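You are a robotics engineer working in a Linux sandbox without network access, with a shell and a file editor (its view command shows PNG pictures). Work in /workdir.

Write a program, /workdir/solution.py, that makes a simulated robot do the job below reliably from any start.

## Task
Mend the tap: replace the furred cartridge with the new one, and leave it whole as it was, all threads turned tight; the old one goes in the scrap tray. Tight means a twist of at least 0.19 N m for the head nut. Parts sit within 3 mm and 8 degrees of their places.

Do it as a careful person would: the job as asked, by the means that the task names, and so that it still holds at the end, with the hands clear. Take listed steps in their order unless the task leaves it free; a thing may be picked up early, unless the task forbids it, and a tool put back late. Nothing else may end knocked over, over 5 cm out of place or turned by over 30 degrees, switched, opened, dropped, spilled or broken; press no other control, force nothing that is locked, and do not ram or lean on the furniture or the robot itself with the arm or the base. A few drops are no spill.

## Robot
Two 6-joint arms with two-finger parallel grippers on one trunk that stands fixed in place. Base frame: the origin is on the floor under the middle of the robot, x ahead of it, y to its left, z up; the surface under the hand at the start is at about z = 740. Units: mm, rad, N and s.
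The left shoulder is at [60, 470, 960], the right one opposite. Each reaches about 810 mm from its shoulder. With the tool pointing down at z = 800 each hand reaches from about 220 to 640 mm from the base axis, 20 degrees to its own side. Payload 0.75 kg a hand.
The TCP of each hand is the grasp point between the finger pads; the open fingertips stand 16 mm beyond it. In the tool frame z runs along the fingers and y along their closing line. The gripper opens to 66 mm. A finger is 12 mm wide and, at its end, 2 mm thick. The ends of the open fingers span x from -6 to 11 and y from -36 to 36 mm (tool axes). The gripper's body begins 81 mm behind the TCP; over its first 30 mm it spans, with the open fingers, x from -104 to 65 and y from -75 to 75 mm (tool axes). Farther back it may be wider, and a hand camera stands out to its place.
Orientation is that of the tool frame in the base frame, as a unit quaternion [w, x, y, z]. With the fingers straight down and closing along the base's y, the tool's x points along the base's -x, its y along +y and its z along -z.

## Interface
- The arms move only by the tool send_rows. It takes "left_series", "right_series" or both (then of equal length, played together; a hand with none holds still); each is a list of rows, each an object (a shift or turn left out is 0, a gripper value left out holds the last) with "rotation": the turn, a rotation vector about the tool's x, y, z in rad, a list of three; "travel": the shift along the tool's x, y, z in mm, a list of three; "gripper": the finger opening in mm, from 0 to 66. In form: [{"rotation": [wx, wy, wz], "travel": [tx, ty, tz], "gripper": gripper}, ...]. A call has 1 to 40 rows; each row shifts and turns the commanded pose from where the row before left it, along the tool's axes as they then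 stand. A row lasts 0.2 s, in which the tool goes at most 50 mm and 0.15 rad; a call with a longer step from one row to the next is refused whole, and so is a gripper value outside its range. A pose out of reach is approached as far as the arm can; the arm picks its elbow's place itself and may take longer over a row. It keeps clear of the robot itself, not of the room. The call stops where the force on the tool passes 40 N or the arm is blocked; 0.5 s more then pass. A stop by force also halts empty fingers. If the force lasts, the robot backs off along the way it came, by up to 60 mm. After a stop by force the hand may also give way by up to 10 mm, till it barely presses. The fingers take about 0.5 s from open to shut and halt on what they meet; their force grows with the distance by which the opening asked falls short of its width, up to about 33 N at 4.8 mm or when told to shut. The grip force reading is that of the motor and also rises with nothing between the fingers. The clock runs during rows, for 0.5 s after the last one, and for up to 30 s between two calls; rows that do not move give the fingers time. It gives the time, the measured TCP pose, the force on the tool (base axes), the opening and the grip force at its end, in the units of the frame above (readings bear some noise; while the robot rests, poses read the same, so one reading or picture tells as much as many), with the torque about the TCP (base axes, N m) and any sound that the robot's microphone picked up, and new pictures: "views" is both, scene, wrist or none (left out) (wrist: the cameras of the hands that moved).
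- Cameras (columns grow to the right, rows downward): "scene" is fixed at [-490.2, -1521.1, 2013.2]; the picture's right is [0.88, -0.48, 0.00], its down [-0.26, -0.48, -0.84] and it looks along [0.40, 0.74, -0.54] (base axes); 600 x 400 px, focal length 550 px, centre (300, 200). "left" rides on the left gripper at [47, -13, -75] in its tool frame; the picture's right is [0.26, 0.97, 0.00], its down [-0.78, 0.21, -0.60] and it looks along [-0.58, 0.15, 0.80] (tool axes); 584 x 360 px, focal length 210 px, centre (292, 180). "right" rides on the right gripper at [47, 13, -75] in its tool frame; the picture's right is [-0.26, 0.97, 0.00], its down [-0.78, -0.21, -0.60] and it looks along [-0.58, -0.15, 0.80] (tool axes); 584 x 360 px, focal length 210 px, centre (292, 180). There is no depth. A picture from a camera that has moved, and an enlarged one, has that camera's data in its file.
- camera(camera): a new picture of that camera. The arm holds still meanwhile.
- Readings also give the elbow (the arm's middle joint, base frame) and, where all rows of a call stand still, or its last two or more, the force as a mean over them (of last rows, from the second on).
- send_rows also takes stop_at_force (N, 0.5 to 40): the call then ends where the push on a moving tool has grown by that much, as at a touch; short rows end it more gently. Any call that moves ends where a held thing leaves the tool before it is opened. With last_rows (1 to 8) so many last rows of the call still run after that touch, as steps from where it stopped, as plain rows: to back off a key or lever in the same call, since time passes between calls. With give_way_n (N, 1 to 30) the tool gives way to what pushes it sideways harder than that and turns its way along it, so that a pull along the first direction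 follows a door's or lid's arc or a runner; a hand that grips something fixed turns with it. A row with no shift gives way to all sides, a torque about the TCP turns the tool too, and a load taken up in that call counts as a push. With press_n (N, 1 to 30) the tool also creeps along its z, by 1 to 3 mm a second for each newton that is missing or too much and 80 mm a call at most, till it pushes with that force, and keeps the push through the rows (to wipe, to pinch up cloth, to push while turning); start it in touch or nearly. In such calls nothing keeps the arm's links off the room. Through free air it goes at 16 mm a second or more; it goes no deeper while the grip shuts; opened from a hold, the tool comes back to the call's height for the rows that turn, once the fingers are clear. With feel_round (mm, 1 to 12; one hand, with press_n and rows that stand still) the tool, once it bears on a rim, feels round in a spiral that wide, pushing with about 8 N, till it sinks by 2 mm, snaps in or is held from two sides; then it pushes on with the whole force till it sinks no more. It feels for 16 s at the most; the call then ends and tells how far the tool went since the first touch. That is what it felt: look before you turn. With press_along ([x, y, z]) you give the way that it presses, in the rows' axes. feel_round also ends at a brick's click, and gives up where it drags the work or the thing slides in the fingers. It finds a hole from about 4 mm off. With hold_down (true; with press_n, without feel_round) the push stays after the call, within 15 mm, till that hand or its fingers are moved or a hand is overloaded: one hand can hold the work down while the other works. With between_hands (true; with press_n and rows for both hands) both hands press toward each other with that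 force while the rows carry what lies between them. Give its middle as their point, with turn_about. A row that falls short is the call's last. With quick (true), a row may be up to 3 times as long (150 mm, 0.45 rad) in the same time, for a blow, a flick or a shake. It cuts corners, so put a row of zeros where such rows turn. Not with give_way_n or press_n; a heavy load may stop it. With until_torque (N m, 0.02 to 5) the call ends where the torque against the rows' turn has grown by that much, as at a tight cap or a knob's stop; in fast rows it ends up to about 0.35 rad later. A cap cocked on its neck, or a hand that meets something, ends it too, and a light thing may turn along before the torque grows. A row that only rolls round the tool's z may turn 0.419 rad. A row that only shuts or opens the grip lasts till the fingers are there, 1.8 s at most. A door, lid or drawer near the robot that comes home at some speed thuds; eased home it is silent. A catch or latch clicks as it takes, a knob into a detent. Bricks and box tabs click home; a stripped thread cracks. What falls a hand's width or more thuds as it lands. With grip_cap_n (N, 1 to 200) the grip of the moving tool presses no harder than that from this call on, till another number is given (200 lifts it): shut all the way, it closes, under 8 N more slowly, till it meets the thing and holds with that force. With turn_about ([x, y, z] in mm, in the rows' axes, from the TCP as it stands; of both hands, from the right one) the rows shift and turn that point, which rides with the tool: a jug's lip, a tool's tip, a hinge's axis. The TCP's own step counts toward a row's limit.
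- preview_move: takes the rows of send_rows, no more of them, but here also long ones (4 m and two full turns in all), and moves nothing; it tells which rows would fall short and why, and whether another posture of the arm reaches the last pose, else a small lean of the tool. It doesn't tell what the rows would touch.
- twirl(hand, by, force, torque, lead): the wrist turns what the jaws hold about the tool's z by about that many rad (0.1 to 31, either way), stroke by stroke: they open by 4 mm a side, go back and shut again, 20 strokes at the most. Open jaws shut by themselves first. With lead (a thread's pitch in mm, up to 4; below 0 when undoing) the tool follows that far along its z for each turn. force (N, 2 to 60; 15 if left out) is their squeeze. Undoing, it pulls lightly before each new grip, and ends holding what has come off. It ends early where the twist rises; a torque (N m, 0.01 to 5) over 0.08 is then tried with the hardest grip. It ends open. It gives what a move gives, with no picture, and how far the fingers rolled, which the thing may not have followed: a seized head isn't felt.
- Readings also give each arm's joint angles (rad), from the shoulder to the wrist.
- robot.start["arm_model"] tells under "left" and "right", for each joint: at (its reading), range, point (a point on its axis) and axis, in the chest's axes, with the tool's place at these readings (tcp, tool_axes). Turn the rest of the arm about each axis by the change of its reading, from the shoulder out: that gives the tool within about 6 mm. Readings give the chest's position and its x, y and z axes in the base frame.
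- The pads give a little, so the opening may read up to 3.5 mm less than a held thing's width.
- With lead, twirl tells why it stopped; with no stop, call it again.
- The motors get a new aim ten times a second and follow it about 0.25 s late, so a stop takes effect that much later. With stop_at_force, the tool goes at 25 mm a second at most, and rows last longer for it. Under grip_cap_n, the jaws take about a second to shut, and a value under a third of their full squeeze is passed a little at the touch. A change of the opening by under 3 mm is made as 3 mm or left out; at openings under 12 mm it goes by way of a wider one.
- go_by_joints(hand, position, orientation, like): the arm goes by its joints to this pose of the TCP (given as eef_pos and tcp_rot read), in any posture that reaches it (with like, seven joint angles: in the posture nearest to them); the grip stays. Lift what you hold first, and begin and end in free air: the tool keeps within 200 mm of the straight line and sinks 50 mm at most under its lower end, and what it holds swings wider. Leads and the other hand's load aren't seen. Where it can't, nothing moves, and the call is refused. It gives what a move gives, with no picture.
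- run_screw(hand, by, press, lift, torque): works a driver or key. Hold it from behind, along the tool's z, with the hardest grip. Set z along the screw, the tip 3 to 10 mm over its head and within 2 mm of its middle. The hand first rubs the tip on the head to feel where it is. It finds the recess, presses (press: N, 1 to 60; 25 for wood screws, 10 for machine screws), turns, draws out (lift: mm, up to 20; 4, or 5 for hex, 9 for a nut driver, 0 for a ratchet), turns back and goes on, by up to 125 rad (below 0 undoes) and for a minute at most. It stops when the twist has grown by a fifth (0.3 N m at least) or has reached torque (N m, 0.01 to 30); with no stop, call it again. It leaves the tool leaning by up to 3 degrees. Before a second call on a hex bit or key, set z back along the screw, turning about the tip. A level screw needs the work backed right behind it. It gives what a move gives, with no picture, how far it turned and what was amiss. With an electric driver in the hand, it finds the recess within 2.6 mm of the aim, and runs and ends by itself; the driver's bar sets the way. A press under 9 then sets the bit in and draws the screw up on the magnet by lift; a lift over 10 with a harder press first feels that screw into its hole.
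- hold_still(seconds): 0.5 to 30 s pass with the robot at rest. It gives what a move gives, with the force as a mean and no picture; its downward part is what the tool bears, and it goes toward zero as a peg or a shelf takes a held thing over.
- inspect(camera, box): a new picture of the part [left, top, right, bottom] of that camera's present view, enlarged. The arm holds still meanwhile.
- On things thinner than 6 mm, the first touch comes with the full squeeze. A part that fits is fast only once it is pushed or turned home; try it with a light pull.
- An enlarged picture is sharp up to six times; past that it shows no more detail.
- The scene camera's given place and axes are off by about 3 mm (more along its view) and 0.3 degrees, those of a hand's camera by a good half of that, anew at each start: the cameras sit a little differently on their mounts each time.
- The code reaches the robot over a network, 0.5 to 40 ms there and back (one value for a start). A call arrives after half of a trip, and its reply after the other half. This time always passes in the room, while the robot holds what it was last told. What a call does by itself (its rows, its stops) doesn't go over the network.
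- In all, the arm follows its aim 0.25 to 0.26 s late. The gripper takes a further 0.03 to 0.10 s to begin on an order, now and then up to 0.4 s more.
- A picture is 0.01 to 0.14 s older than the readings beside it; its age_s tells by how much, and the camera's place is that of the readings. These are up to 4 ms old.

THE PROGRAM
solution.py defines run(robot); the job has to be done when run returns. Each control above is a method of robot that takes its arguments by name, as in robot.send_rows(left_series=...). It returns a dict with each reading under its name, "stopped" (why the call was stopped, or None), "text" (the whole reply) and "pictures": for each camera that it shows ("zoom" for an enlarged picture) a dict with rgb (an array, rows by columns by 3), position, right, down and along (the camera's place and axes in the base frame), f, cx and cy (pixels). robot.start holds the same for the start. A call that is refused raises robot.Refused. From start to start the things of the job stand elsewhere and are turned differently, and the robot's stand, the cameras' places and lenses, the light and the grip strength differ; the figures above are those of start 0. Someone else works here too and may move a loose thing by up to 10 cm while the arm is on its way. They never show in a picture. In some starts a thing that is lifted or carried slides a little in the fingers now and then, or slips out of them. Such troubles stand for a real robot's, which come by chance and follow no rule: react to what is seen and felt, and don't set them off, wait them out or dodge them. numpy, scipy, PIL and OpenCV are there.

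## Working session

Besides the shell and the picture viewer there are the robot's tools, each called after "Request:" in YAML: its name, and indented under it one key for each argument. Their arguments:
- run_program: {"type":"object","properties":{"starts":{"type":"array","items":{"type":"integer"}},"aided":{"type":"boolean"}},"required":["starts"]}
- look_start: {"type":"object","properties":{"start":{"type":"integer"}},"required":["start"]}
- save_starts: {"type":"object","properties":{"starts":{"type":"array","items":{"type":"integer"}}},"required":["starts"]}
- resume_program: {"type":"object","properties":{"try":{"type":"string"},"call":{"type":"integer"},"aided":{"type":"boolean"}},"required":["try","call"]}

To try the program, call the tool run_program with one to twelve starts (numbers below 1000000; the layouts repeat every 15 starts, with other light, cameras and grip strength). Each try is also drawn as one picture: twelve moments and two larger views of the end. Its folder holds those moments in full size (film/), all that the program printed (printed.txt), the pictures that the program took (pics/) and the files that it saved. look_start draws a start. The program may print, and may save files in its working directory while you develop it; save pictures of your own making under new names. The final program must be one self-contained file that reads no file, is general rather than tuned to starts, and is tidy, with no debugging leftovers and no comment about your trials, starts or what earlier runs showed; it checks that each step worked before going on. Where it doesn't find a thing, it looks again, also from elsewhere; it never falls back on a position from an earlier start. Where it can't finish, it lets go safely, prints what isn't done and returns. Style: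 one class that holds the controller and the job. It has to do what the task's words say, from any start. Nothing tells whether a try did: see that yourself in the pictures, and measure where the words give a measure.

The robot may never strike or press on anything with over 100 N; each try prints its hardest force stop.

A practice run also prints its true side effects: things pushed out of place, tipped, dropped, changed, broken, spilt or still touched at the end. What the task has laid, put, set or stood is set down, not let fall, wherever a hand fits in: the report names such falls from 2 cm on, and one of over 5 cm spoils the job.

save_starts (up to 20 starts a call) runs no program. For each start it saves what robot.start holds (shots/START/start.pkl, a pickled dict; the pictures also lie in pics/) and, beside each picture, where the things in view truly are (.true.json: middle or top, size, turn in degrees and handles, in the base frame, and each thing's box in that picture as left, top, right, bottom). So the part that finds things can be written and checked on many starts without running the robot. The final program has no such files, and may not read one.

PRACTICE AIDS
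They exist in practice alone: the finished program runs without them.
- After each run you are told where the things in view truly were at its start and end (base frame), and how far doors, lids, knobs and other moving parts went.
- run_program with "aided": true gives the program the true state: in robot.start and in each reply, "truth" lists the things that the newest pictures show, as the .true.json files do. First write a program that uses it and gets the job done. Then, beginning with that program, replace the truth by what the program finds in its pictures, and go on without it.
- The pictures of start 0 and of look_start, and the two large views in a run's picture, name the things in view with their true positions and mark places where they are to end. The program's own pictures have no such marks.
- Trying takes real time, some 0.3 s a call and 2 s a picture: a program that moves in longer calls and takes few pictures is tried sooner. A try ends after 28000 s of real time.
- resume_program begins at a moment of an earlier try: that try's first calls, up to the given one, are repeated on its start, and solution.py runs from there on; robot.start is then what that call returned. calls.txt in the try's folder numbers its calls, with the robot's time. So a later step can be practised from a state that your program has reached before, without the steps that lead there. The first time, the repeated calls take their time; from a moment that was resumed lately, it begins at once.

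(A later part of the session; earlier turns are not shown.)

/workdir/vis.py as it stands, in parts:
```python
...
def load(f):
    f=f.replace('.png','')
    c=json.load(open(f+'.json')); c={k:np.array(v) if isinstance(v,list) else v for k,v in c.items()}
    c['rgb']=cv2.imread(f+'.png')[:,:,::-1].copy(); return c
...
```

View /tmp/a.png

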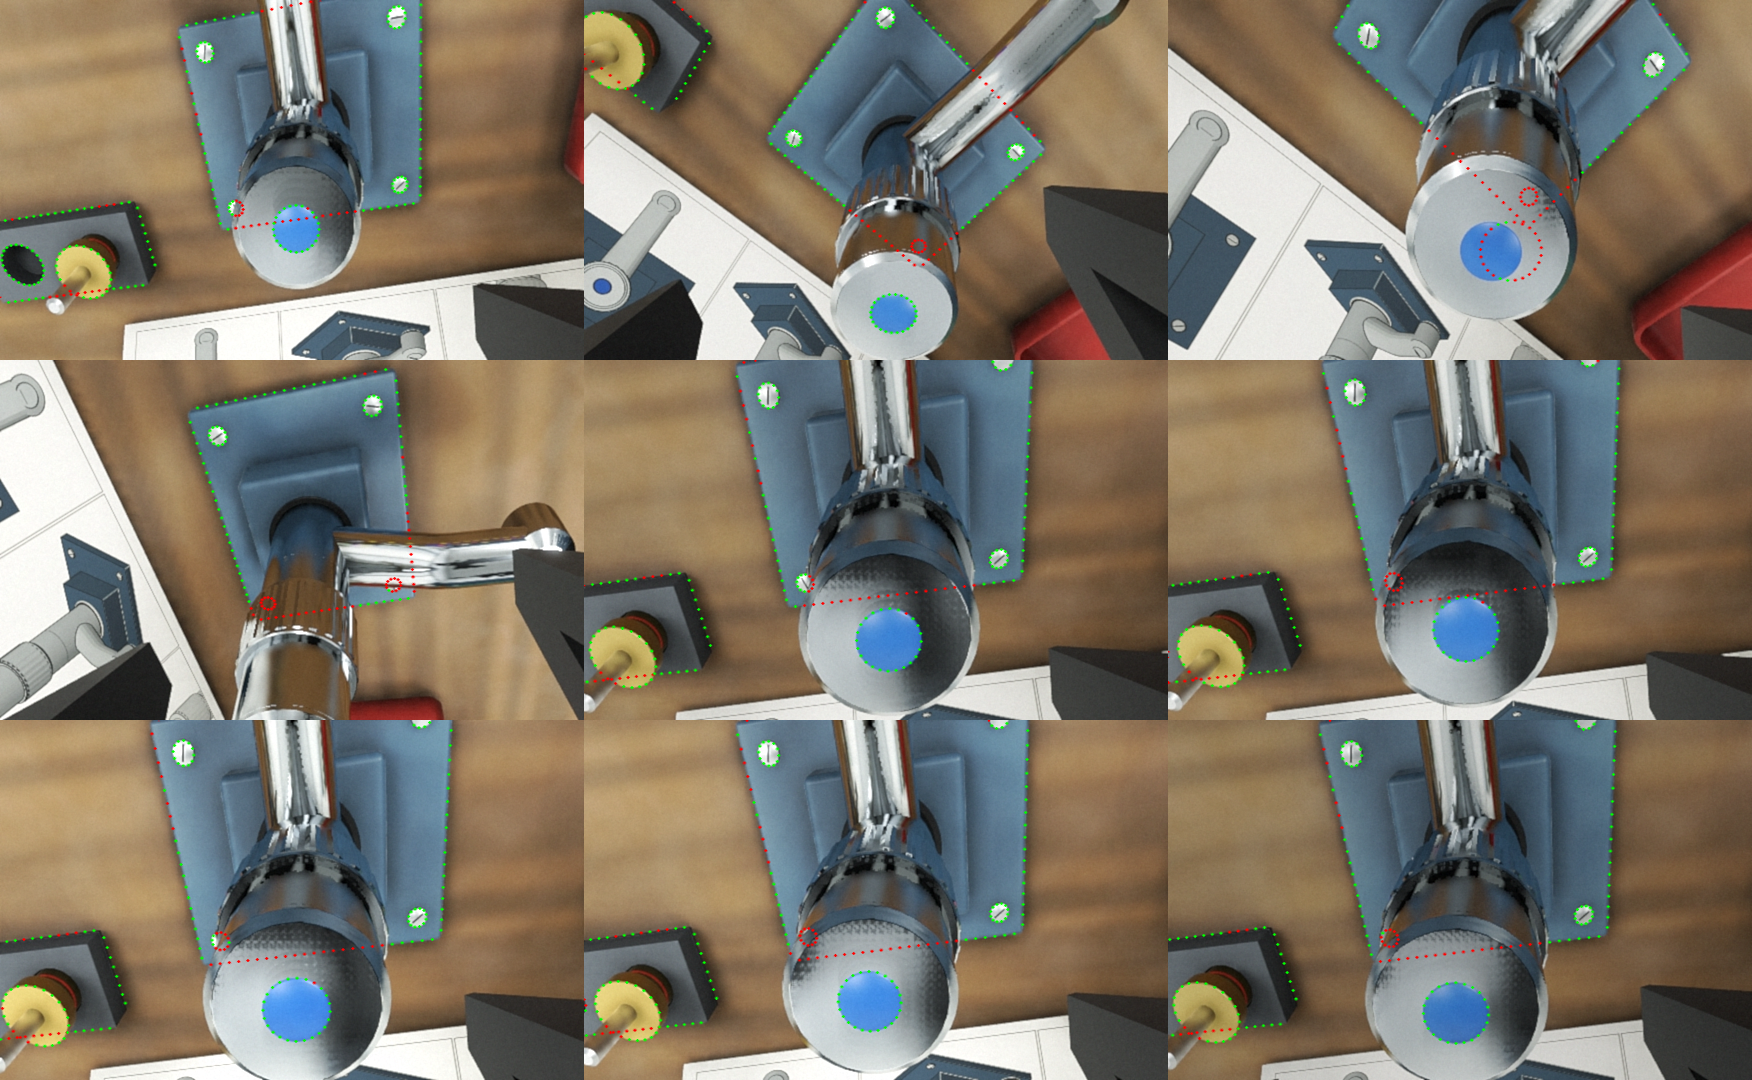

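```bash
cd /workdir; cat > core.py <<'E'
from types import SimpleNamespace

import cv2
import numpy as np
from scipy.spatial.transform import Rotation

UP = np.array([0., 0., 1.])
JOINTS = [0, 1, 3, 4, 5, 6]
TABLE_Z = 740.
FRICTION = np.array([6., 13., 11., 4., 4., 5.5]) * 1e-3


# ---------------------------------------------------------------- geometry

def rotm(v):
    angle = np.linalg.norm(v)
    if angle < 1e-12:
        return np.eye(3)
    x, y, z = np.asarray(v) / angle
    k = np.array([[0, -z, y], [z, 0, -x], [-y, x, 0]])
    return np.eye(3) + np.sin(angle) * k + (1 - np.cos(angle)) * k @ k


def rotv(rot):
    return Rotation.from_matrix(rot).as_rotvec()


def frame(position, rot):
    pose = np.eye(4)
    u, _, vt = np.linalg.svd(rot)
    pose[:3, :3], pose[:3, 3] = u @ vt, position
    return pose


def inverse(pose):
    out = np.eye(4)
    out[:3, :3] = pose[:3, :3].T
    out[:3, 3] = -out[:3, :3] @ pose[:3, 3]
    return out


def apply(pose, points):
    return np.asarray(points, float) @ pose[:3, :3].T + pose[:3, 3]


def nudged(pose, step):
    """The pose shifted by step[:3] and turned about its own origin by step[3:]."""
    out = pose.copy()
    out[:3, 3] += step[:3]
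    if len(step) > 3:
        out[:3, :3] = rotm(step[3:]) @ pose[:3, :3]
    return out


def between(start, end):
    return np.r_[end[:3, 3] - start[:3, 3], rotv(end[:3, :3] @ start[:3, :3].T)]


def tool_frame(position, heading, lean=0.):
    """Fingers down with a level closing line; the camera looks, and the fingers lean, along heading."""
    return frame(position, rotm(UP * heading) @ rotm([0, -lean, 0]) @ np.diag([-1., 1., -1.]))


def forward(arm, q):
    """Tool pose in the base frame and its Jacobian."""
    rot, shift = np.eye(3), np.zeros(3)
    axes, points = np.zeros((6, 3)), np.zeros((6, 3))
    for i in range(6):
        axes[i], points[i] = rot @ arm.axes[i], rot @ arm.points[i] + shift
        rot = rot @ rotm(arm.axes[i] * (q[i] - arm.at[i]))
        shift = points[i] - rot @ arm.points[i]
    pose = np.eye(4)
    pose[:3, :3], pose[:3, 3] = rot, shift
    pose = pose @ arm.tool
    return pose, np.vstack([np.cross(axes, pose[:3, 3] - points).T, axes.T])


def true_tool(arm, q, x=None):
    """Tool pose in the tap's frame for the joint readings q, under the calibration x."""
    x = arm.x if x is None else x
    q = q + x[0:6] + x[6:12]
    a, b, c = np.cumsum(q[[1, 2, 4]])
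    q[[1, 2, 4]] += x[12:15] * [.5 * np.sin(a) + .5 * np.sin(b + .2), np.sin(b + .2), np.sin(c + .2)]
    pose, jacobian = forward(arm, q)
    rot = rotm(x[18:21])
    pose[:3, :3], pose[:3, 3] = rot @ pose[:3, :3], rot @ (pose[:3, 3] - arm.points[1]) + x[15:18]
    return pose, np.vstack([rot @ jacobian[:3], rot @ jacobian[3:]])


def true_camera(arm, q, x=None):
    x = arm.x if x is None else x
    return true_tool(arm, q, x)[0] @ nudged(arm.mount, x[21:27])


def solve(arm, goal, q):
    """Joint readings at which the tool truly has the goal pose, and what is left of the error."""
    weight = np.array([1, 1, 1, 200, 200, 200.])
    for _ in range(60):
        pose, jacobian = true_tool(arm, q)
        error, jacobian = between(pose, goal) * weight, jacobian * weight[:, None]
        if np.linalg.norm(error) < .02:
            break
        step = np.linalg.solve(jacobian.T @ jacobian + 4 * np.eye(6), jacobian.T @ error)
        q = np.clip(q + step / max(1, np.abs(step).max() / .3), *arm.limits)
    return q, np.linalg.norm(error)


# ------------------------------------------------------------------ vision

def camera_frame(picture):
    return frame(picture["position"], np.array([picture["right"], picture["down"], picture["along"]]).T)


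def project(picture, camera, points):
    local = (np.asarray(points, float) - camera[:3, 3]) @ camera[:3, :3]
    return local[..., :2] / np.maximum(local[..., 2:], 1.) * picture["f"] + [picture["cx"] - .5, picture["cy"] - .5]


def back_project(picture, camera, pixels, height):
    flat = (np.asarray(pixels, float) - [picture["cx"] - .5, picture["cy"] - .5]) / picture["f"]
    ray = flat @ camera[:3, :2].T + camera[:3, 2]
    return camera[:3, 3] + ray * (height - camera[2, 3]) / ray[..., 2:]


def sample(picture, pixels):
    """Colours at the pixels (an array of rows by columns by 2), and which of them lie in the picture."""
    if "smooth" not in picture:
        picture["smooth"] = cv2.GaussianBlur(picture["rgb"].astype(np.float32), (0, 0), .8)
    image = picture["smooth"]
    u, v = np.moveaxis(np.clip(pixels, -9, 9999).astype(np.float32), -1, 0)
    inside = (u > 0) & (v > 0) & (u < image.shape[1] - 1) & (v < image.shape[0] - 1)
    return cv2.remap(image, u, v, cv2.INTER_LINEAR, borderMode=cv2.BORDER_REPLICATE), inside


def ramp(x, low, high):
    return np.clip((x - low) / (high - low), 0, 1)


def warmth(c):
    return np.log((c[..., 0] + 6) / (c[..., 2] + 6))


def light(c):
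    return c.mean(-1) + 2


def wood(c):
    return ramp(warmth(c), .2, .45)


def blue(c):
    return ramp(warmth(c), -.1, -.3)


def grey(c):
    return ramp(np.abs(warmth(c)), .4, .22)


def brass(c):
    return ramp(warmth(c), .25, .45) * ramp(c[..., 1] / (c[..., 0] + 1), .7, .78)


EDGES = {
    "plate": lambda i, o: blue(i) * wood(o) * ramp(warmth(o) - warmth(i), .3, 1.6),
    "holder": lambda i, o: grey(i) * wood(o) * ramp(warmth(o) - warmth(i), .2, 1.),
    "screw": lambda i, o: blue(o) * ramp(light(i) / light(o), 1.1, 2.5) * ramp(warmth(i), -.45, -.25),
    "hole": lambda i, o: grey(o) * ramp(light(o) / light(i), 1.1, 3.),
    "dot": lambda i, o: ramp(warmth(i), -.3, -.6) * ramp(warmth(o) - warmth(i), .2, 1.3),
    "flange": lambda i, o: brass(i) * ramp(light(i) / light(o), 1.1, 2.5),
}


def circle(centre, radius, count=24):
    """Points of a level circle and their outward directions."""
    angle = (np.arange(count) + .5) * 2 * np.pi / count
    out = np.c_[np.cos(angle), np.sin(angle), 0 * angle]
    return np.asarray(centre, float) + radius * out, out


def block(centre, half, height, eye, bevel=0.):
    """Outline, as seen from eye, of a block that lies on the table."""
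    points, outs = [], []
    for axis, sign in ((0, 1), (0, -1), (1, 1), (1, -1)):
        out = np.eye(3)[axis] * sign
        along = np.cross(UP, out)
        edge = np.r_[centre, 0.] + out * (half[axis] - bevel)
        edge[2] = bevel if (eye - edge) @ out > bevel else height - bevel
        rim = np.cross(along, eye - edge)
        edge += bevel * rim * np.sign(rim @ out) / np.linalg.norm(rim)
        steps = np.arange(4 - half[1 - axis], half[1 - axis] - 3, 5.)
        points.append(edge + steps[:, None] * along)
        outs.append(np.tile(out, (len(steps), 1)))
    return np.vstack(points), np.vstack(outs)


def find_edges(picture, camera, kind, points, outs, reach):
    """Looks up to reach mm across an outline for its edge: points, image places, normals and errors."""
    depth = (points - camera[:3, 3]) @ camera[:3, 2]
    points, outs = points[depth > 30], outs[depth > 30]
    if not len(points):
        return None
    scale = picture["f"] / depth[depth > 30].mean()
    span, w = min(int(reach * scale) + 1, 120), 3 if scale > 1.5 else 2
    pixels = project(picture, camera, points)
    along = project(picture, camera, points + .1 * np.cross(UP, outs)) - pixels
    normal = along[:, ::-1] * [1, -1] / (np.linalg.norm(along, axis=1)[:, None] + 1e-12)
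    normal *= np.sign(((project(picture, camera, points + .1 * outs) - pixels) * normal).sum(1))[:, None]
    colours, inside = sample(picture, pixels[:, None] + normal[:, None] * np.arange(-span - w - 1, span + w + 2)[:, None])
    n, rows = 2 * span + 1, np.arange(len(points))
    inner = (colours[:, :n] + colours[:, 1:n + 1]) / 2
    outer = (colours[:, -n - 1:-1] + colours[:, -n:]) / 2
    contrast = (inner - outer) / (np.linalg.norm(inner - outer, axis=-1, keepdims=True) + 1e-6)
    slope = ((colours[:, w:w + n] - colours[:, w + 2:w + 2 + n]) * contrast).sum(-1)
    score = EDGES[kind](inner, outer) * inside[:, :n] * inside[:, -n:]
    best = (np.sqrt(score) * np.maximum(slope, 0)).argmax(1)
    near = colours[rows[:, None], best[:, None] + np.arange(2 * w + 3)]
    slope = np.maximum((-np.diff(near, axis=1) * contrast[rows, best][:, None]).sum(-1), 0)
    slope = np.maximum(slope - .3 * slope.max(1, keepdims=True), 0)
    offset = best - span + slope @ (np.arange(2 * w + 2) - w - .5) / (slope.sum(1) + 1e-9)
    ok = score[rows, best] > .12
    places = (pixels + normal * offset[:, None] - [picture["cx"] - .5, picture["cy"] - .5]) / picture["f"]
    error = np.hypot(.15 * scale, .25) / picture["f"]
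    return points[ok], places[ok], normal[ok], np.full(ok.sum(), error)


def fit_camera(pictures, outlines, prior, spread, start=None, reach=12.):
    """The camera pose that lays the outlines on the pictures' edges, under a Gaussian prior."""
    camera = prior if start is None else start
    belief = np.linalg.inv(spread)
    information, good = np.zeros((6, 6)), 0
    for step in [r for r in (12., 8., 5., 3.) if r <= reach] + [2., 1.5, 1.]:
        found = [find_edges(picture, camera, *outline, step) for outline in outlines(camera[:3, 3]) for picture in pictures]
        found = [edges for edges in found if edges is not None and len(edges[0])]
        if not found:
            return prior, spread, 0
        points, places, normals, errors = map(np.concatenate, zip(*found))
        loose = 2 * max(1., step / 1.5)
        for _ in range(4):
            lever = points - camera[:3, 3]
            local = lever @ camera[:3, :3]
            flat = local[:, :2] / local[:, 2:]
            miss = ((flat - places) * normals).sum(1) / errors
            pull = np.c_[normals, -(flat * normals).sum(1)] @ camera[:3, :3].T / (local[:, 2] * errors)[:, None]
            jacobian = np.c_[-pull, np.cross(pull, lever)]
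            weight = (loose * (1 + (miss / loose) ** 2)) ** -2
            information = jacobian.T @ (jacobian * weight[:, None])
            gradient = jacobian.T @ (weight * miss) + belief @ between(prior, camera)
            camera = nudged(camera, -np.linalg.solve(information + belief, gradient))
        good = int((np.abs(miss) < 2).sum())
    return camera, np.linalg.inv(information + belief), good


def top_view(picture, camera, low, high, height, cell):
    """The picture as seen from straight above on a level plane; rows run along x, columns along y."""
    x, y = np.meshgrid(np.arange(low[0], high[0], cell), np.arange(low[1], high[1], cell), indexing="ij")
    return sample(picture, project(picture, camera, np.dstack([x, y, np.full(x.shape, height)])))


def correlate(image, kernel):
    return cv2.filter2D(image.astype(np.float32), -1, kernel.astype(np.float32), borderType=cv2.BORDER_CONSTANT)


def plate_scores(picture, camera, low, high, cell=2.5):
    """For each place on the table, how well a blue plate on bare wood fits there."""
    colours, inside = top_view(picture, camera, low, high, 8., cell)
    x, y = np.abs(np.mgrid[-70:70.1:cell, -80:80.1:cell])
    plate = (x < 50) & (y < 60)
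    score = correlate(blue(colours) * inside, plate * 2. - 1) + correlate(wood(colours) * inside, .3 - plate * .8)
    return score / plate.sum()


class Core:
    def __init__(self, robot):
        self.robot = robot
        self.now = dict(robot.start)
        self.left, self.right = self.make_arm("left"), self.make_arm("right")
        self.cap_on = self.spare_in_holder = True

    # ------------------------------------------------------------ the arms

    def make_arm(self, name):
        start = self.robot.start
        model = start["arm_model"][name]
        chest = frame(start["chest position"], np.array(start["chest axes"]).T)
        axes = np.array(model["axis"])[JOINTS] @ chest[:3, :3].T
        arm = SimpleNamespace(
            name=name, at=np.array(model["at"])[JOINTS], axes=axes / np.linalg.norm(axes, axis=1)[:, None],
            points=apply(chest, np.array(model["point"])[JOINTS]),
            tool=chest @ frame(model["tcp"], np.array(model["tool_axes"]).T),
            limits=np.array(model["range"])[JOINTS].T + [[.12], [-.12]], sag=np.zeros(6))
        self.read(arm)
        arm.command, arm.q_seen = arm.q.copy(), arm.q.copy()
        arm.mount = inverse(forward(arm, arm.q)[0]) @ camera_frame(start["pictures"][name])
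        arm.x = np.zeros(27)
        arm.x[15:18] = arm.points[1] - UP * TABLE_Z
        arm.slop = np.array([1.5, 1.5, 2, 3, 3, 3]) * 1e-3
        arm.cov = np.diag(np.r_[.02, .02, .025, .06, .04, .07, arm.slop, .01, .01, .01,
                                12, 12, 3, .002, .002, .03, 1.5, 1.5, 1.5, .003, .003, .003] ** 2)
        return arm

    def read(self, arm):
        """Joint angles that agree best with the joint and the pose readings."""
        w, x, y, z = self.now[arm.name + "_tcp_rot"]
        pose = frame(self.now[arm.name + "_eef_pos"], Rotation.from_quat([x, y, z, w]).as_matrix())
        q = np.array(self.now[arm.name + "_joint angles"])[JOINTS]
        at, jacobian = forward(arm, q)
        weight = np.array([.12, .12, .12, 8e-4, 8e-4, 8e-4]) ** -2
        arm.q = q + np.linalg.solve(jacobian.T * weight @ jacobian + np.eye(6) / 6e-4 ** 2,
                                    jacobian.T * weight @ between(at, pose))
        arm.gap = self.now[arm.name + "_finger_gap"]
        arm.force = np.array(self.now[arm.name + "_wrist_force"])

    def call(self, control, **arguments):
        reply = getattr(self.robot, control)(**arguments)
        self.now.update(reply)
        self.read(self.left)
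        self.read(self.right)
        return reply

    def pose(self, arm):
        return true_tool(arm, arm.q)[0]

    def send(self, arm, commands, rest=0, gripper=None, **options):
        """Sends joint commands as rows; returns why the arm was stopped, if it was."""
        rows, last = [], forward(arm, arm.command)[0]
        for command in commands:
            pose = forward(arm, command)[0]
            step = inverse(last) @ pose
            rows.append({"travel": step[:3, 3].tolist(), "rotation": rotv(step[:3, :3]).tolist()})
            last, arm.command = pose, command
        rows += [{} for _ in range(rest)]
        if gripper is not None:
            rows[0]["gripper"] = float(gripper)
        for first in range(0, len(rows), 40):
            stopped = self.call("send_rows", **{arm.name + "_series": rows[first:first + 40]}, **options)["stopped"]
            if stopped:
                arm.command = arm.q + arm.sag
                return stopped
        return None

    def follow(self, arm, path, **options):
        """Runs along joint waypoints, each joint's command leading by that joint's friction."""
        path = np.array(path)
        steps = np.diff(np.vstack([arm.q, path]), axis=0)
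        lead, leads = np.clip((arm.command - arm.q - arm.sag) / FRICTION, -1, 1), []
        for k in range(len(path)):
            ahead = steps[k:k + 3].sum(0)
            lead = np.where(np.abs(ahead) > 8e-4, np.sign(ahead), lead * .5)
            leads.append(lead)
        start = arm.q.copy()
        stopped = self.send(arm, path + arm.sag + FRICTION * leads, **options)
        if not stopped:
            moved = (np.abs(lead) == 1) & (np.abs(path[-1] - start) > 8e-4)
            arm.sag += np.clip((path[-1] - arm.q) * moved * .7, -.012, .012)
        return stopped

    def line(self, arm, goal, step):
        """Joint waypoints along the straight line to the goal pose, slow at both ends."""
        start = self.pose(arm)
        way = between(start, goal)
        count = int(max(np.linalg.norm(way[:3]) / step, np.linalg.norm(way[3:]) / .09) * 1.25) + 1
        q, path = arm.q, []
        for t in np.arange(1, count + 1) / count:
            q, error = solve(arm, nudged(start, way * (t - .25 * np.sin(2 * np.pi * t) / (2 * np.pi) * 1.)), q)
            if error > 1:
                raise RuntimeError("the %s arm cannot reach %s" % (arm.name, goal[:3, 3].round()))
            path.append(q)
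        return path

    def move(self, arm, goal, step=25., within=None, **options):
        stopped = self.follow(arm, self.line(arm, goal, step), **options)
        if within and not stopped:
            self.settle(arm, goal, within)
        return stopped

    def settle(self, arm, goal, within):
        for _ in range(8):
            error = between(self.pose(arm), goal)
            if np.linalg.norm(error * [1, 1, .5, 40, 40, 10]) < within:
                break
            self.follow(arm, [solve(arm, goal, arm.q)[0]])
        return between(self.pose(arm), goal)

    def grip(self, arm, opening, **options):
        self.send(arm, [], rest=1, gripper=opening, **options)
        return arm.gap

    # ------------------------------------------------------------- looking

    def outlines(self, eye):
        screws = [circle((38 * a, 48 * b, 9.3), 4.25, 12) for a in (1, -1) for b in (1, -1)]
        found = [("plate", *block((0, 0), (49.8, 59.8), 8.1, eye, 1.4)),
                 ("screw", *map(np.vstack, zip(*screws))),
                 ("holder", *block((50, -159.9), (21.9, 49.9), 21.8, eye)),
                 ("hole", *circle((50, -185, 21.8), 12.75))]
        if self.cap_on:
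            found.append(("dot", *circle((0, 0, 182.4), 6.9)))
        if self.spare_in_holder:
            found.append(("flange", *circle((50, -135, 49.5), 15.45)))
        return found

    def enlarge(self, arm, points, margin=6):
        """An enlarged picture of that part of the arm's view which holds the points."""
        whole = self.robot.start["pictures"][arm.name]
        size = np.array(whole["rgb"].shape[1::-1])
        pixels = np.clip(project(whole, true_camera(arm, arm.q), points), 0, size)
        low, high = pixels.min(0) - margin, pixels.max(0) + margin
        box = np.clip(((high - low) / size).max(), 1 / 6, 1) * size
        corner = np.clip((low + high - box) / 2, 0, size - box)
        box = [int(round(v)) for v in (*corner, *(corner + box))]
        return self.call("inspect", camera=arm.name, box=box)["pictures"]["zoom"]

    def camera_jacobian(self, arm, x):
        camera = true_camera(arm, arm.q, x)
        return camera, np.array([between(camera, true_camera(arm, arm.q, x + 1e-5 * e)) for e in np.eye(27)]).T / 1e-5

    def sight(self, arm, pictures=None, search=False):
        """Takes the tap's fixed outlines as landmarks and improves the arm's calibration by them."""
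        if pictures is None:
            marks = np.vstack([outline[1] for outline in self.outlines(true_camera(arm, arm.q)[:3, 3])])
            pictures = [self.enlarge(arm, marks, 30 if search else 6)]
        keep = np.ones(27)
        keep[6:12] = np.exp(-np.abs(arm.q - arm.q_seen).sum() / 1.5)
        arm.x, arm.cov, arm.q_seen = arm.x * keep, arm.cov * np.outer(keep, keep), arm.q.copy()
        arm.cov[6:12, 6:12] += np.diag((1 - keep[6:12] ** 2) * arm.slop ** 2)
        noise = np.diag(np.array([.1, .1, .1, 5e-4, 5e-4, 5e-4]) ** 2)
        prior, jacobian = self.camera_jacobian(arm, arm.x)
        spread = jacobian @ arm.cov @ jacobian.T + noise
        start = prior
        if search:
            score = plate_scores(pictures[0], prior, (-150, -150), (150, 150))
            start = nudged(prior, np.r_[150 - 2.5 * np.array(np.unravel_index(score.argmax(), score.shape)), 0])
        camera, left_over, good = fit_camera(pictures, self.outlines, prior, spread, start, 12 if search else 5)
        self.note(arm, pictures, prior, camera, good)
        if good < 40:
            return good
        x = arm.x
        for _ in range(3):
            at, jacobian = self.camera_jacobian(arm, x)
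            spread = jacobian @ arm.cov @ jacobian.T + noise
            gain = arm.cov @ jacobian.T @ np.linalg.inv(spread)
            x = arm.x + gain @ (between(at, camera) + jacobian @ (x - arm.x))
        left_over = np.linalg.inv(np.linalg.inv(left_over) + np.linalg.inv(spread) * .05)
        arm.x, arm.cov = x, arm.cov - gain @ (spread - left_over) @ gain.T
        return good

    def note(self, *a):
        pass

    def find_tap(self):
        low, high, total = np.array([150., -400.]), np.array([750., 400.]), 0
        for name, picture in self.robot.start["pictures"].items():
            score = plate_scores(picture, nudged(camera_frame(picture), -UP * TABLE_Z), low, high)
            total = total + cv2.GaussianBlur(cv2.dilate(np.maximum(score, 0), np.ones((5, 5))), (0, 0), 4)
        place = low + 2.5 * np.array(np.unravel_index(total.argmax(), total.shape))
        for arm in (self.left, self.right):
            arm.x[15:17] = arm.points[1, :2] - place
        return place, total.max()

    def bearing(self, arm, point):
        way = np.asarray(point)[:2] - arm.x[15:17]
        return np.arctan2(way[1], way[0])
E
cat > dbg.py <<'E'
import pickle,os,sys,json,numpy as np,cv2
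from core import *
np.set_printoptions(precision=2,suppress=True,linewidth=200)
def overlay(pic,cam,outs,reach=1.):
    im=pic['rgb'][:,:,::-1].copy()
    for k,P,N in outs:
        for a in project(pic,cam,P):
            if np.abs(a).max()<2000: cv2.circle(im,tuple(np.round(a*16).astype(int)),12,(0,0,255),-1,cv2.LINE_AA,4)
        f=find_edges(pic,cam,k,P,N,reach) if k in EDGES else None
        if f is not None:
            for a in project(pic,cam,f[0]): cv2.circle(im,tuple(np.round(a*16).astype(int)),14,(0,255,0),-1,cv2.LINE_AA,4)
    return im
class Debug:
    ncall=0; nimg=0; verbose=True
    def call(s,control,**kw):
        r=super().call(control,**kw); s.ncall+=1
        if not hasattr(s,'trace'): s.trace=[]
        s.trace.append(dict(n=s.ncall,control=control,kw=kw,r={k:v for k,v in r.items() if k!='pictures'},ql=s.left.q.copy(),qr=s.right.q.copy(),cl=s.left.command.copy(),cr=s.right.command.copy(),xl=s.left.x.copy(),xr=s.right.x.copy(),sl=s.left.sag.copy(),sr=s.right.sag.copy()))
        if r.get('stopped'): print('   STOP',s.ncall,control,r['stopped'])
        extra=[l for l in r['text'].split('\n') if not l.startswith(('left','right','time','chest','stopped')) and 'times;' not in l and l.strip()]
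        if extra and control not in('inspect','camera'): print('   TEXT',s.ncall,extra)
        return r
    def img(s,im,tag):
        s.nimg+=1; os.makedirs('dbg',exist_ok=True); cv2.imwrite(f'dbg/{s.ncall:04d}_{s.nimg:03d}_{tag}.jpg',im,[1,92])
    def note(s,arm,pics,prior,cam,good):
        tool=true_tool(arm,arm.q)[0]; d=between(tool,cam@inverse(prior)@tool)
        print(f'   sight#{s.ncall} {arm.name[0]} at {tool[:3,3]} good={good} shift={d[:3]} rot={np.degrees(d[3:])}')
        s.img(overlay(pics[-1],cam,s.outlines(cam[:3,3])),'sight')
    def show(s,arm,tag='',goal=None):
        P=s.pose(arm); n=s.now
        e='' if goal is None else f' err={between(goal,P)[:3]} {np.degrees(between(goal,P)[3:])}'
        print(f"#{s.ncall} t={n['time']:.0f} {tag} {arm.name[0]} p={P[:3,3]} z={np.degrees(P[:2,2])}{e} F={arm.force} T={n[arm.name+'_torque']} gap={arm.gap} ff={n[arm.name+'_finger_force']}")
    def checkpoint(s,name):
        d={k:v for k,v in s.__dict__.items() if k not in('robot','trace')}; d['start']=s.robot.start; d['ncall']=s.ncall; d['nimg']=s.nimg
        pickle.dump(d,open(f'ck_{name}.pkl','wb')); print('CHECKPOINT',name,s.ncall)
    def dump(s): pickle.dump(dict(trace=getattr(s,'trace',[]),left=s.left,right=s.right),open('trace.pkl','wb'))
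    @classmethod
    def restore(c,robot,path):
        s=c.__new__(c); d=pickle.load(open(path,'rb')); robot.start=d.pop('start'); s.__dict__.update(d); s.robot=robot; return s
E
cat > solution.py <<'E'
import sys,os; sys.path.insert(0,'/workdir')
from dbg import *
class J(Debug,Core): pass
def run(robot):
    s=J(robot); rng=np.random.default_rng(0)
    try:
        print(s.find_tap())
        L,R=s.left,s.right
        s.move(L,tool_frame(np.r_[L.x[15:17]+[200,-150],300],-.5))
        for arm,sg in ((R,1),(L,-1)):
            b=s.bearing(arm,[0,0]); u=np.array([np.cos(b),np.sin(b),0]); far=np.linalg.norm(arm.x[15:17])
            back=max(50,far-530)
            first=True
            for bk,z,dh,lean in ((back,260,-.5*sg,0),(back,250,.6*sg,0),(back,250,-1.3*sg,0),(back-20,240,0,.15),(back+60,230,0,.35),(back+40,280,-.6*sg,-.1),(back,240,0,0)):
                g=tool_frame(-u*bk+UP*z,b+dh,lean); s.move(arm,g,rest=1); s.show(arm,'move',g)
                s.sight(arm,search=first); first=False
                print('      x',(arm.x[:15]*1000).round(0),arm.x[15:18],(arm.x[18:21]*1000).round(0),arm.x[21:24],arm.x[24:]*1000)
            for k in range(6):
                g2=nudged(g,rng.normal(size=3)*[6,6,6]); s.move(arm,g2); s.show(arm,'mv',g2)
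                for i in range(4):
                    s.follow(arm,[solve(arm,g2,arm.q)[0]]); print('    ',between(g2,s.pose(arm))[:3],((solve(arm,g2,arm.q)[0]-arm.q)*1000).round(1),(arm.sag*1000).round(0))
                s.sight(arm)
            s.move(arm,tool_frame(np.r_[arm.x[15:17]+[200,150*sg],300],.5*sg))
    finally: s.dump()
E
python3 - <<'E'
import pickle,sys; sys.path.insert(0,'/workdir')
from core import *
for k in range(15):
    class Rb: start=pickle.load(open(f'/workdir/shots/{k}/start.pkl','rb'))
    print(k,Core(Rb).find_tap())
E
```

```text
0 (array([397.5, -77.5]), np.float64(2.002957955968664))
1 (array([440. , -57.5]), np.float64(1.5034178022549454))
2 (array([392.5,   5. ]), np.float64(1.7822660626147724))
3 (array([382.5,  17.5]), np.float64(1.7991173790826398))
4 (array([382.5, -47.5]), np.float64(1.776778224540538))
5 (array([400., -30.]), np.float64(1.4603164048579482))
6 (array([435., -55.]), np.float64(1.800804188317556))
7 (array([ 442.5, -102.5]), np.float64(1.2108972337091937))
8 (array([390., -90.]), np.float64(1.5599114772992118))
9 (array([387.5,  40. ]), np.float64(1.6140884525081916))
10 (array([435., -90.]), np.float64(1.6919099988394926))
11 (array([382.5, -40. ]), np.float64(1.9359563010556227))
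12 (array([ 435., -100.]), np.float64(0.9147128158533024))
13 (array([435. , -32.5]), np.float64(1.9060011345936814))
14 (array([437.5, -92.5]), np.float64(1.7390594179019794))
```

Request:
run_program:
  starts: [2,4]

```text
start 2: the program ran to its end; ended at 107 s after 103 calls; force stops 0; side effects: none; picture: runs/006_start2/film.png
truly, at the start (base frame, mm): new cartridge middle [446.0, -125.0, 789.0], turned -90.0 degrees; head nut middle [396.0, 10.0, 871.0], turned -90.0 degrees; push cap middle [396.0, 10.0, 904.0], turned -90.0 degrees; scrap top [358.0, 209.0, 744.0], turned -87.0 degrees; scrap tray middle [358.0, 209.0, 755.0], turned -87.0 degrees; leaflet middle [624.0, 89.0, 873.0], turned -86.0 degrees; blue connector middle [398.0, -374.0, 748.0], turned -90.0 degrees; blue tube middle [270.0, -410.0, 743.0]
truly, at the end (base frame, mm): new cartridge middle [446.0, -125.0, 789.0], turned -90.0 degrees; head nut middle [396.0, 10.0, 871.0], turned -90.0 degrees; push cap middle [396.0, 10.0, 904.0], turned -90.0 degrees; scrap top [358.0, 209.0, 744.0], turned -87.0 degrees; blue tube middle [270.0, -410.0, 743.0]; scrap tray middle [358.0, 209.0, 755.0], turned -87.0 degrees; blue connector middle [398.0, -374.0, 748.0], turned -90.0 degrees; blue connector middle [398.0, -446.0, 748.0], turned -90.0 degrees; pink connector middle [398.0, -504.0, 748.0], turned -90.0 degrees
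-22.88  36.56 237.05] good=151 shift=[0.1  0.1  0.14] rot=[ 0.01 -0.03  0.02]
#79 t=88 mv l p=[-22.26  42.4  237.65] z=[0.38 0.11] err=[1.4  1.17 2.11] [ 0.11 -0.38 -0.04] F=[  8.6 -12.9   2. ] T=[0.02, 0.12, 0.07] gap=66.0 ff=0.1
     [-0.48 -0.27  0.47] [-0.6  2.1 -2.  -1.   1.8 -0.6] [ 1. -9. -4.  3. -0.  1.]
     [ 0.56 -0.6   1.77] [-1.  -2.2  9.7  3.  -5.6 -0.8] [  1. -10.   3.   6.  -4.   1.]
     [-0.61 -0.11 -0.51] [ 1.6 -2.6  2.7 -6.9 -4.3 -1.5] [  2. -12.   5.   1.  -7.   1.]
     [-0.13  0.18 -0.32] [-1.3  2.5 -5.4  3.5  4.4  2. ] [  1. -10.   1.   3.  -4.   2.]
   sight#84 l at [-23.8   41.39 235.21] good=153 shift=[-0.13 -0.05  0.07] rot=[-0.03  0.03 -0.05]
#85 t=92 mv l p=[-39.09  38.82 240.3 ] z=[-0.39 -0.08] err=[-4.47  0.9  -1.02] [-0.08  0.39 -0.36] F=[ 6.6 -7.8  0.6] T=[-0.05, -0.02, -0.1] gap=66.0 ff=0.1
     [ 1.18  1.57 -0.44] [ 2.6 -0.6 -0.4  2.6 -2.7 -0.9] [  0.  -2. -11.   1.   1.   3.]
     [-0.01 -2.52  0.09] [-3.8 -1.6  3.1  2.6  7.1 -5.8] [ -2.  -2. -11.   2.   6.  -1.]
     [ 0.13  2.11 -0.02] [  5.   -1.9   3.1  -6.2 -11.4   4.7] [ 1. -3. -9. -2. -2.  2.]
     [ 0.2  -0.54 -0.41] [-2.2  0.1 -1.6  5.1  4.4 -2.4] [ -0.  -3. -10.   2.   1.   1.]
   sight#90 l at [-34.42  37.38 240.91] good=163 shift=[ 0.18  0.01 -0.11] rot=[-0.02 -0.01  0.03]
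#91 t=96 mv l p=[-34.93  37.82 239.45] z=[-0.17 -0.17] err=[ 0.22 -1.59  0.41] [-0.17  0.17  0.06] F=[  8.6 -13.3   2.8] T=[0.07, -0.04, 0.1] gap=66.0 ff=0.0
     [ 1.85  1.04 -1.  ] [ 1.7 -4.6  4.5  6.2 -3.8  0.9] [ -0. -10.   1.   3.  -5.   1.]
     [-0.37  0.41 -0.09] [ 1.   3.  -5.4 -2.9  3.  -1.6] [ 1. -8. -3.  1. -3. -0.]
     [ 0.43 -0.33  2.58] [-0.6 -1.9 11.9  2.3 -9.3  5.5] [ 0. -9.  5.  3. -9.  3.]
     [-1.12 -1.24 -1.5 ] [ -0.6   3.3 -10.7  -6.5  12.9  -3.3] [ 0. -7. -2. -2. -0.  1.]
   sight#96 l at [-36.26  38.17 237.54] good=162 shift=[-0.18 -0.03 -0.01] rot=[ 0.02  0.01 -0.07]
#97 t=100 mv l p=[-22.54  45.48 242.33] z=[0.46 0.14] err=[3.3  3.53 0.2 ] [ 0.13 -0.46  0.41] F=[-7.9 10.8 -3.7] T=[-0.09, 0.0, 0.09] gap=66.0 ff=0.1
     [-2.29 -3.8   1.17] [ -6.9 -15.2  30.1  -2.7 -21.9   4.5] [ -0. -13.   2.   2.  -7.   4.]
     [2.82 0.66 1.48] [ 5.   0.4  4.2  0.2  1.7 -2. ] [  3. -13.   5.   2.  -6.   2.]
     [-0.99  0.16  0.77] [-1.3  2.1 -1.1 -0.1 -2.2 -1.1] [  2. -13.   4.   2.  -8.   1.]
     [ 0.78 -1.86  3.26] [-1.8  2.   7.3  2.2  3.   0.7] [  1. -11.   9.   2.  -6.   2.]
   sight#102 l at [-25.05  40.09 245.39] good=154 shift=[0.05 0.   0.05] rot=[ 0.01 -0.01  0.02]

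start 4: the program ran to its end; ended at 107 s after 103 calls; force stops 0; side effects: none; picture: runs/006_start4/film.png
truly, at the start (base frame, mm): new cartridge middle [446.0, -175.0, 789.0], turned -90.0 degrees; head nut middle [396.0, -40.0, 871.0], turned -90.0 degrees; push cap middle [396.0, -40.0, 904.0], turned -90.0 degrees; scrap top [414.0, 162.0, 744.0], turned -109.0 degrees; leaflet middle [619.0, -127.0, 873.0], turned -88.0 degrees; blue connector middle [398.0, -424.0, 748.0], turned -90.0 degrees; scrap tray middle [414.0, 162.0, 755.0], turned -109.0 degrees; blue tube middle [270.0, -460.0, 743.0]; blue connector middle [398.0, -496.0, 748.0], turned -90.0 degrees
truly, at the end (base frame, mm): new cartridge middle [446.0, -175.0, 789.0], turned -90.0 degrees; head nut middle [396.0, -40.0, 871.0], turned -90.0 degrees; push cap middle [396.0, -40.0, 904.0], turned -90.0 degrees; scrap top [414.0, 162.0, 744.0], turned -109.0 degrees; blue tube middle [270.0, -460.0, 743.0]; blue connector middle [398.0, -424.0, 748.0], turned -90.0 degrees; scrap tray middle [414.0, 162.0, 755.0], turned -109.0 degrees; blue connector middle [398.0, -496.0, 748.0], turned -90.0 degrees; pink connector middle [398.0, -554.0, 748.0], turned -90.0 degrees
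[0.17 0.09 0.1 ] rot=[ 0.01 -0.03  0.01]
#79 t=89 mv l p=[-37.09  67.59 237.87] z=[-0.15 -0.23] err=[-0.36 -0.6   2.33] [-0.23  0.15  0.07] F=[ 10.  -13.9   1.9] T=[0.06, 0.0, -0.07] gap=65.9 ff=0.1
     [-0.13  0.04  0.1 ] [-0.6  0.1  0.1  1.1 -0.6 -0.3] [  0. -17.  10.  -1.  -4.   5.]
     [-0.22 -0.04 -1.08] [-0.8  0.9 -5.2  1.   4.4  0.3] [  0. -17.  10.  -1.  -4.   5.]
     [-0.53 -0.19  2.64] [-0.7  0.6  7.7 -0.9 -7.6  0.2] [  0. -16.  15.  -1. -10.   5.]
     [ 0.06  0.55 -1.3 ] [ 0.1  0.5 -5.3  1.4  2.8  0.6] [  0. -16.  12.  -0.  -8.   5.]
   sight#84 l at [-36.69  68.73 234.27] good=146 shift=[-0.17 -0.29 -0.02] rot=[-0.04 -0.01 -0.  ]
#85 t=92 mv l p=[-50.82  64.04 240.54] z=[-0.46  0.23] err=[-3.15 -0.83 -0.78] [ 0.23  0.46 -0.17] F=[  8.5 -13.2   2. ] T=[0.07, -0.06, -0.11] gap=65.9 ff=0.0
     [3.51 1.99 0.31] [ 6.1  2.4 -3.3  4.1  4.5 -1.9] [  2. -17.  11.  -1.  -9.   2.]
     [-1.9  -1.71  2.72] [-5.7 -0.   9.1  2.4 -6.1 -1. ] [ -2. -17.  17.   1. -14.   2.]
     [ 2.01  0.19 -0.46] [ 3.3 -0.1 -1.4  0.3  5.9 -0.7] [  0. -17.  16.   1. -10.   1.]
     [-1.2  -0.61 -1.12] [-1.9 -0.3 -3.3 -1.6  2.3  0. ] [ -1. -17.  14.   1.  -8.   1.]
   sight#90 l at [-48.88  64.27 240.21] good=162 shift=[ 0.26  0.15 -0.02] rot=[ 0.02 -0.03 -0.  ]
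#91 t=96 mv l p=[-47.44  67.87 238.95] z=[ 0.12 -0.21] err=[ 0.76  1.51 -0.09] [-0.21 -0.12  0.16] F=[  9.2 -14.    3.2] T=[0.02, 0.08, 0.03] gap=65.9 ff=0.0
     [-2.04 -0.34  1.39] [-5.   6.2 -6.2  3.7  2.4 -1.2] [-3. -6. -2.  1.  2.  1.]
     [ 1.07  0.46 -0.37] [  2.5  -8.   12.8  -0.7 -11.6  -0.2] [ -1. -12.   7.   1.  -7.   1.]
     [ 0.51 -1.09 -2.26] [ 0.  -6.5  3.9 -0.9  1.8 -0. ] [ -1. -16.  10.   1.  -5.   1.]
     [-0.6   1.8   0.09] [-1.   2.6 -4.4  4.8 -4.9 -0.3] [ -1. -14.   7.   4.  -9.   1.]
   sight#96 l at [-48.81  68.17 239.14] good=153 shift=[-0.13 -0.14 -0.07] rot=[-0.04  0.03 -0.04]
#97 t=100 mv l p=[-37.39  69.37 243.56] z=[-0.08 -0.22] err=[1.51 0.46 1.43] [-0.22  0.08  0.12] F=[-9.1 13.3 -3.9] T=[0.0, -0.01, 0.11] gap=65.9 ff=0.0
     [-0.92 -1.68 -5.1 ] [ -3.4  -2.3 -13.    0.6  16.1  -2.9] [ -1. -15.   2.   2.   1.   0.]
     [0.56 0.49 4.  ] [  0.9  -1.2  15.5   1.4 -14.4   1. ] [  0. -16.  13.   2. -10.   1.]
     [-2.31 -0.63 -0.84] [ -2.4  10.2 -20.8  -5.2  16.2  -1.4] [-2. -8.  1. -1.  2.  0.]
     [2.08 1.22 1.41] [  2.5  -5.8  14.9   5.5 -13.2   2.7] [  0. -12.  11.   2.  -7.   2.]
   sight#102 l at [-36.83  70.15 243.57] good=148 shift=[-0.05 -0.14 -0.07] rot=[ 0.01 -0.03 -0.02]
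```

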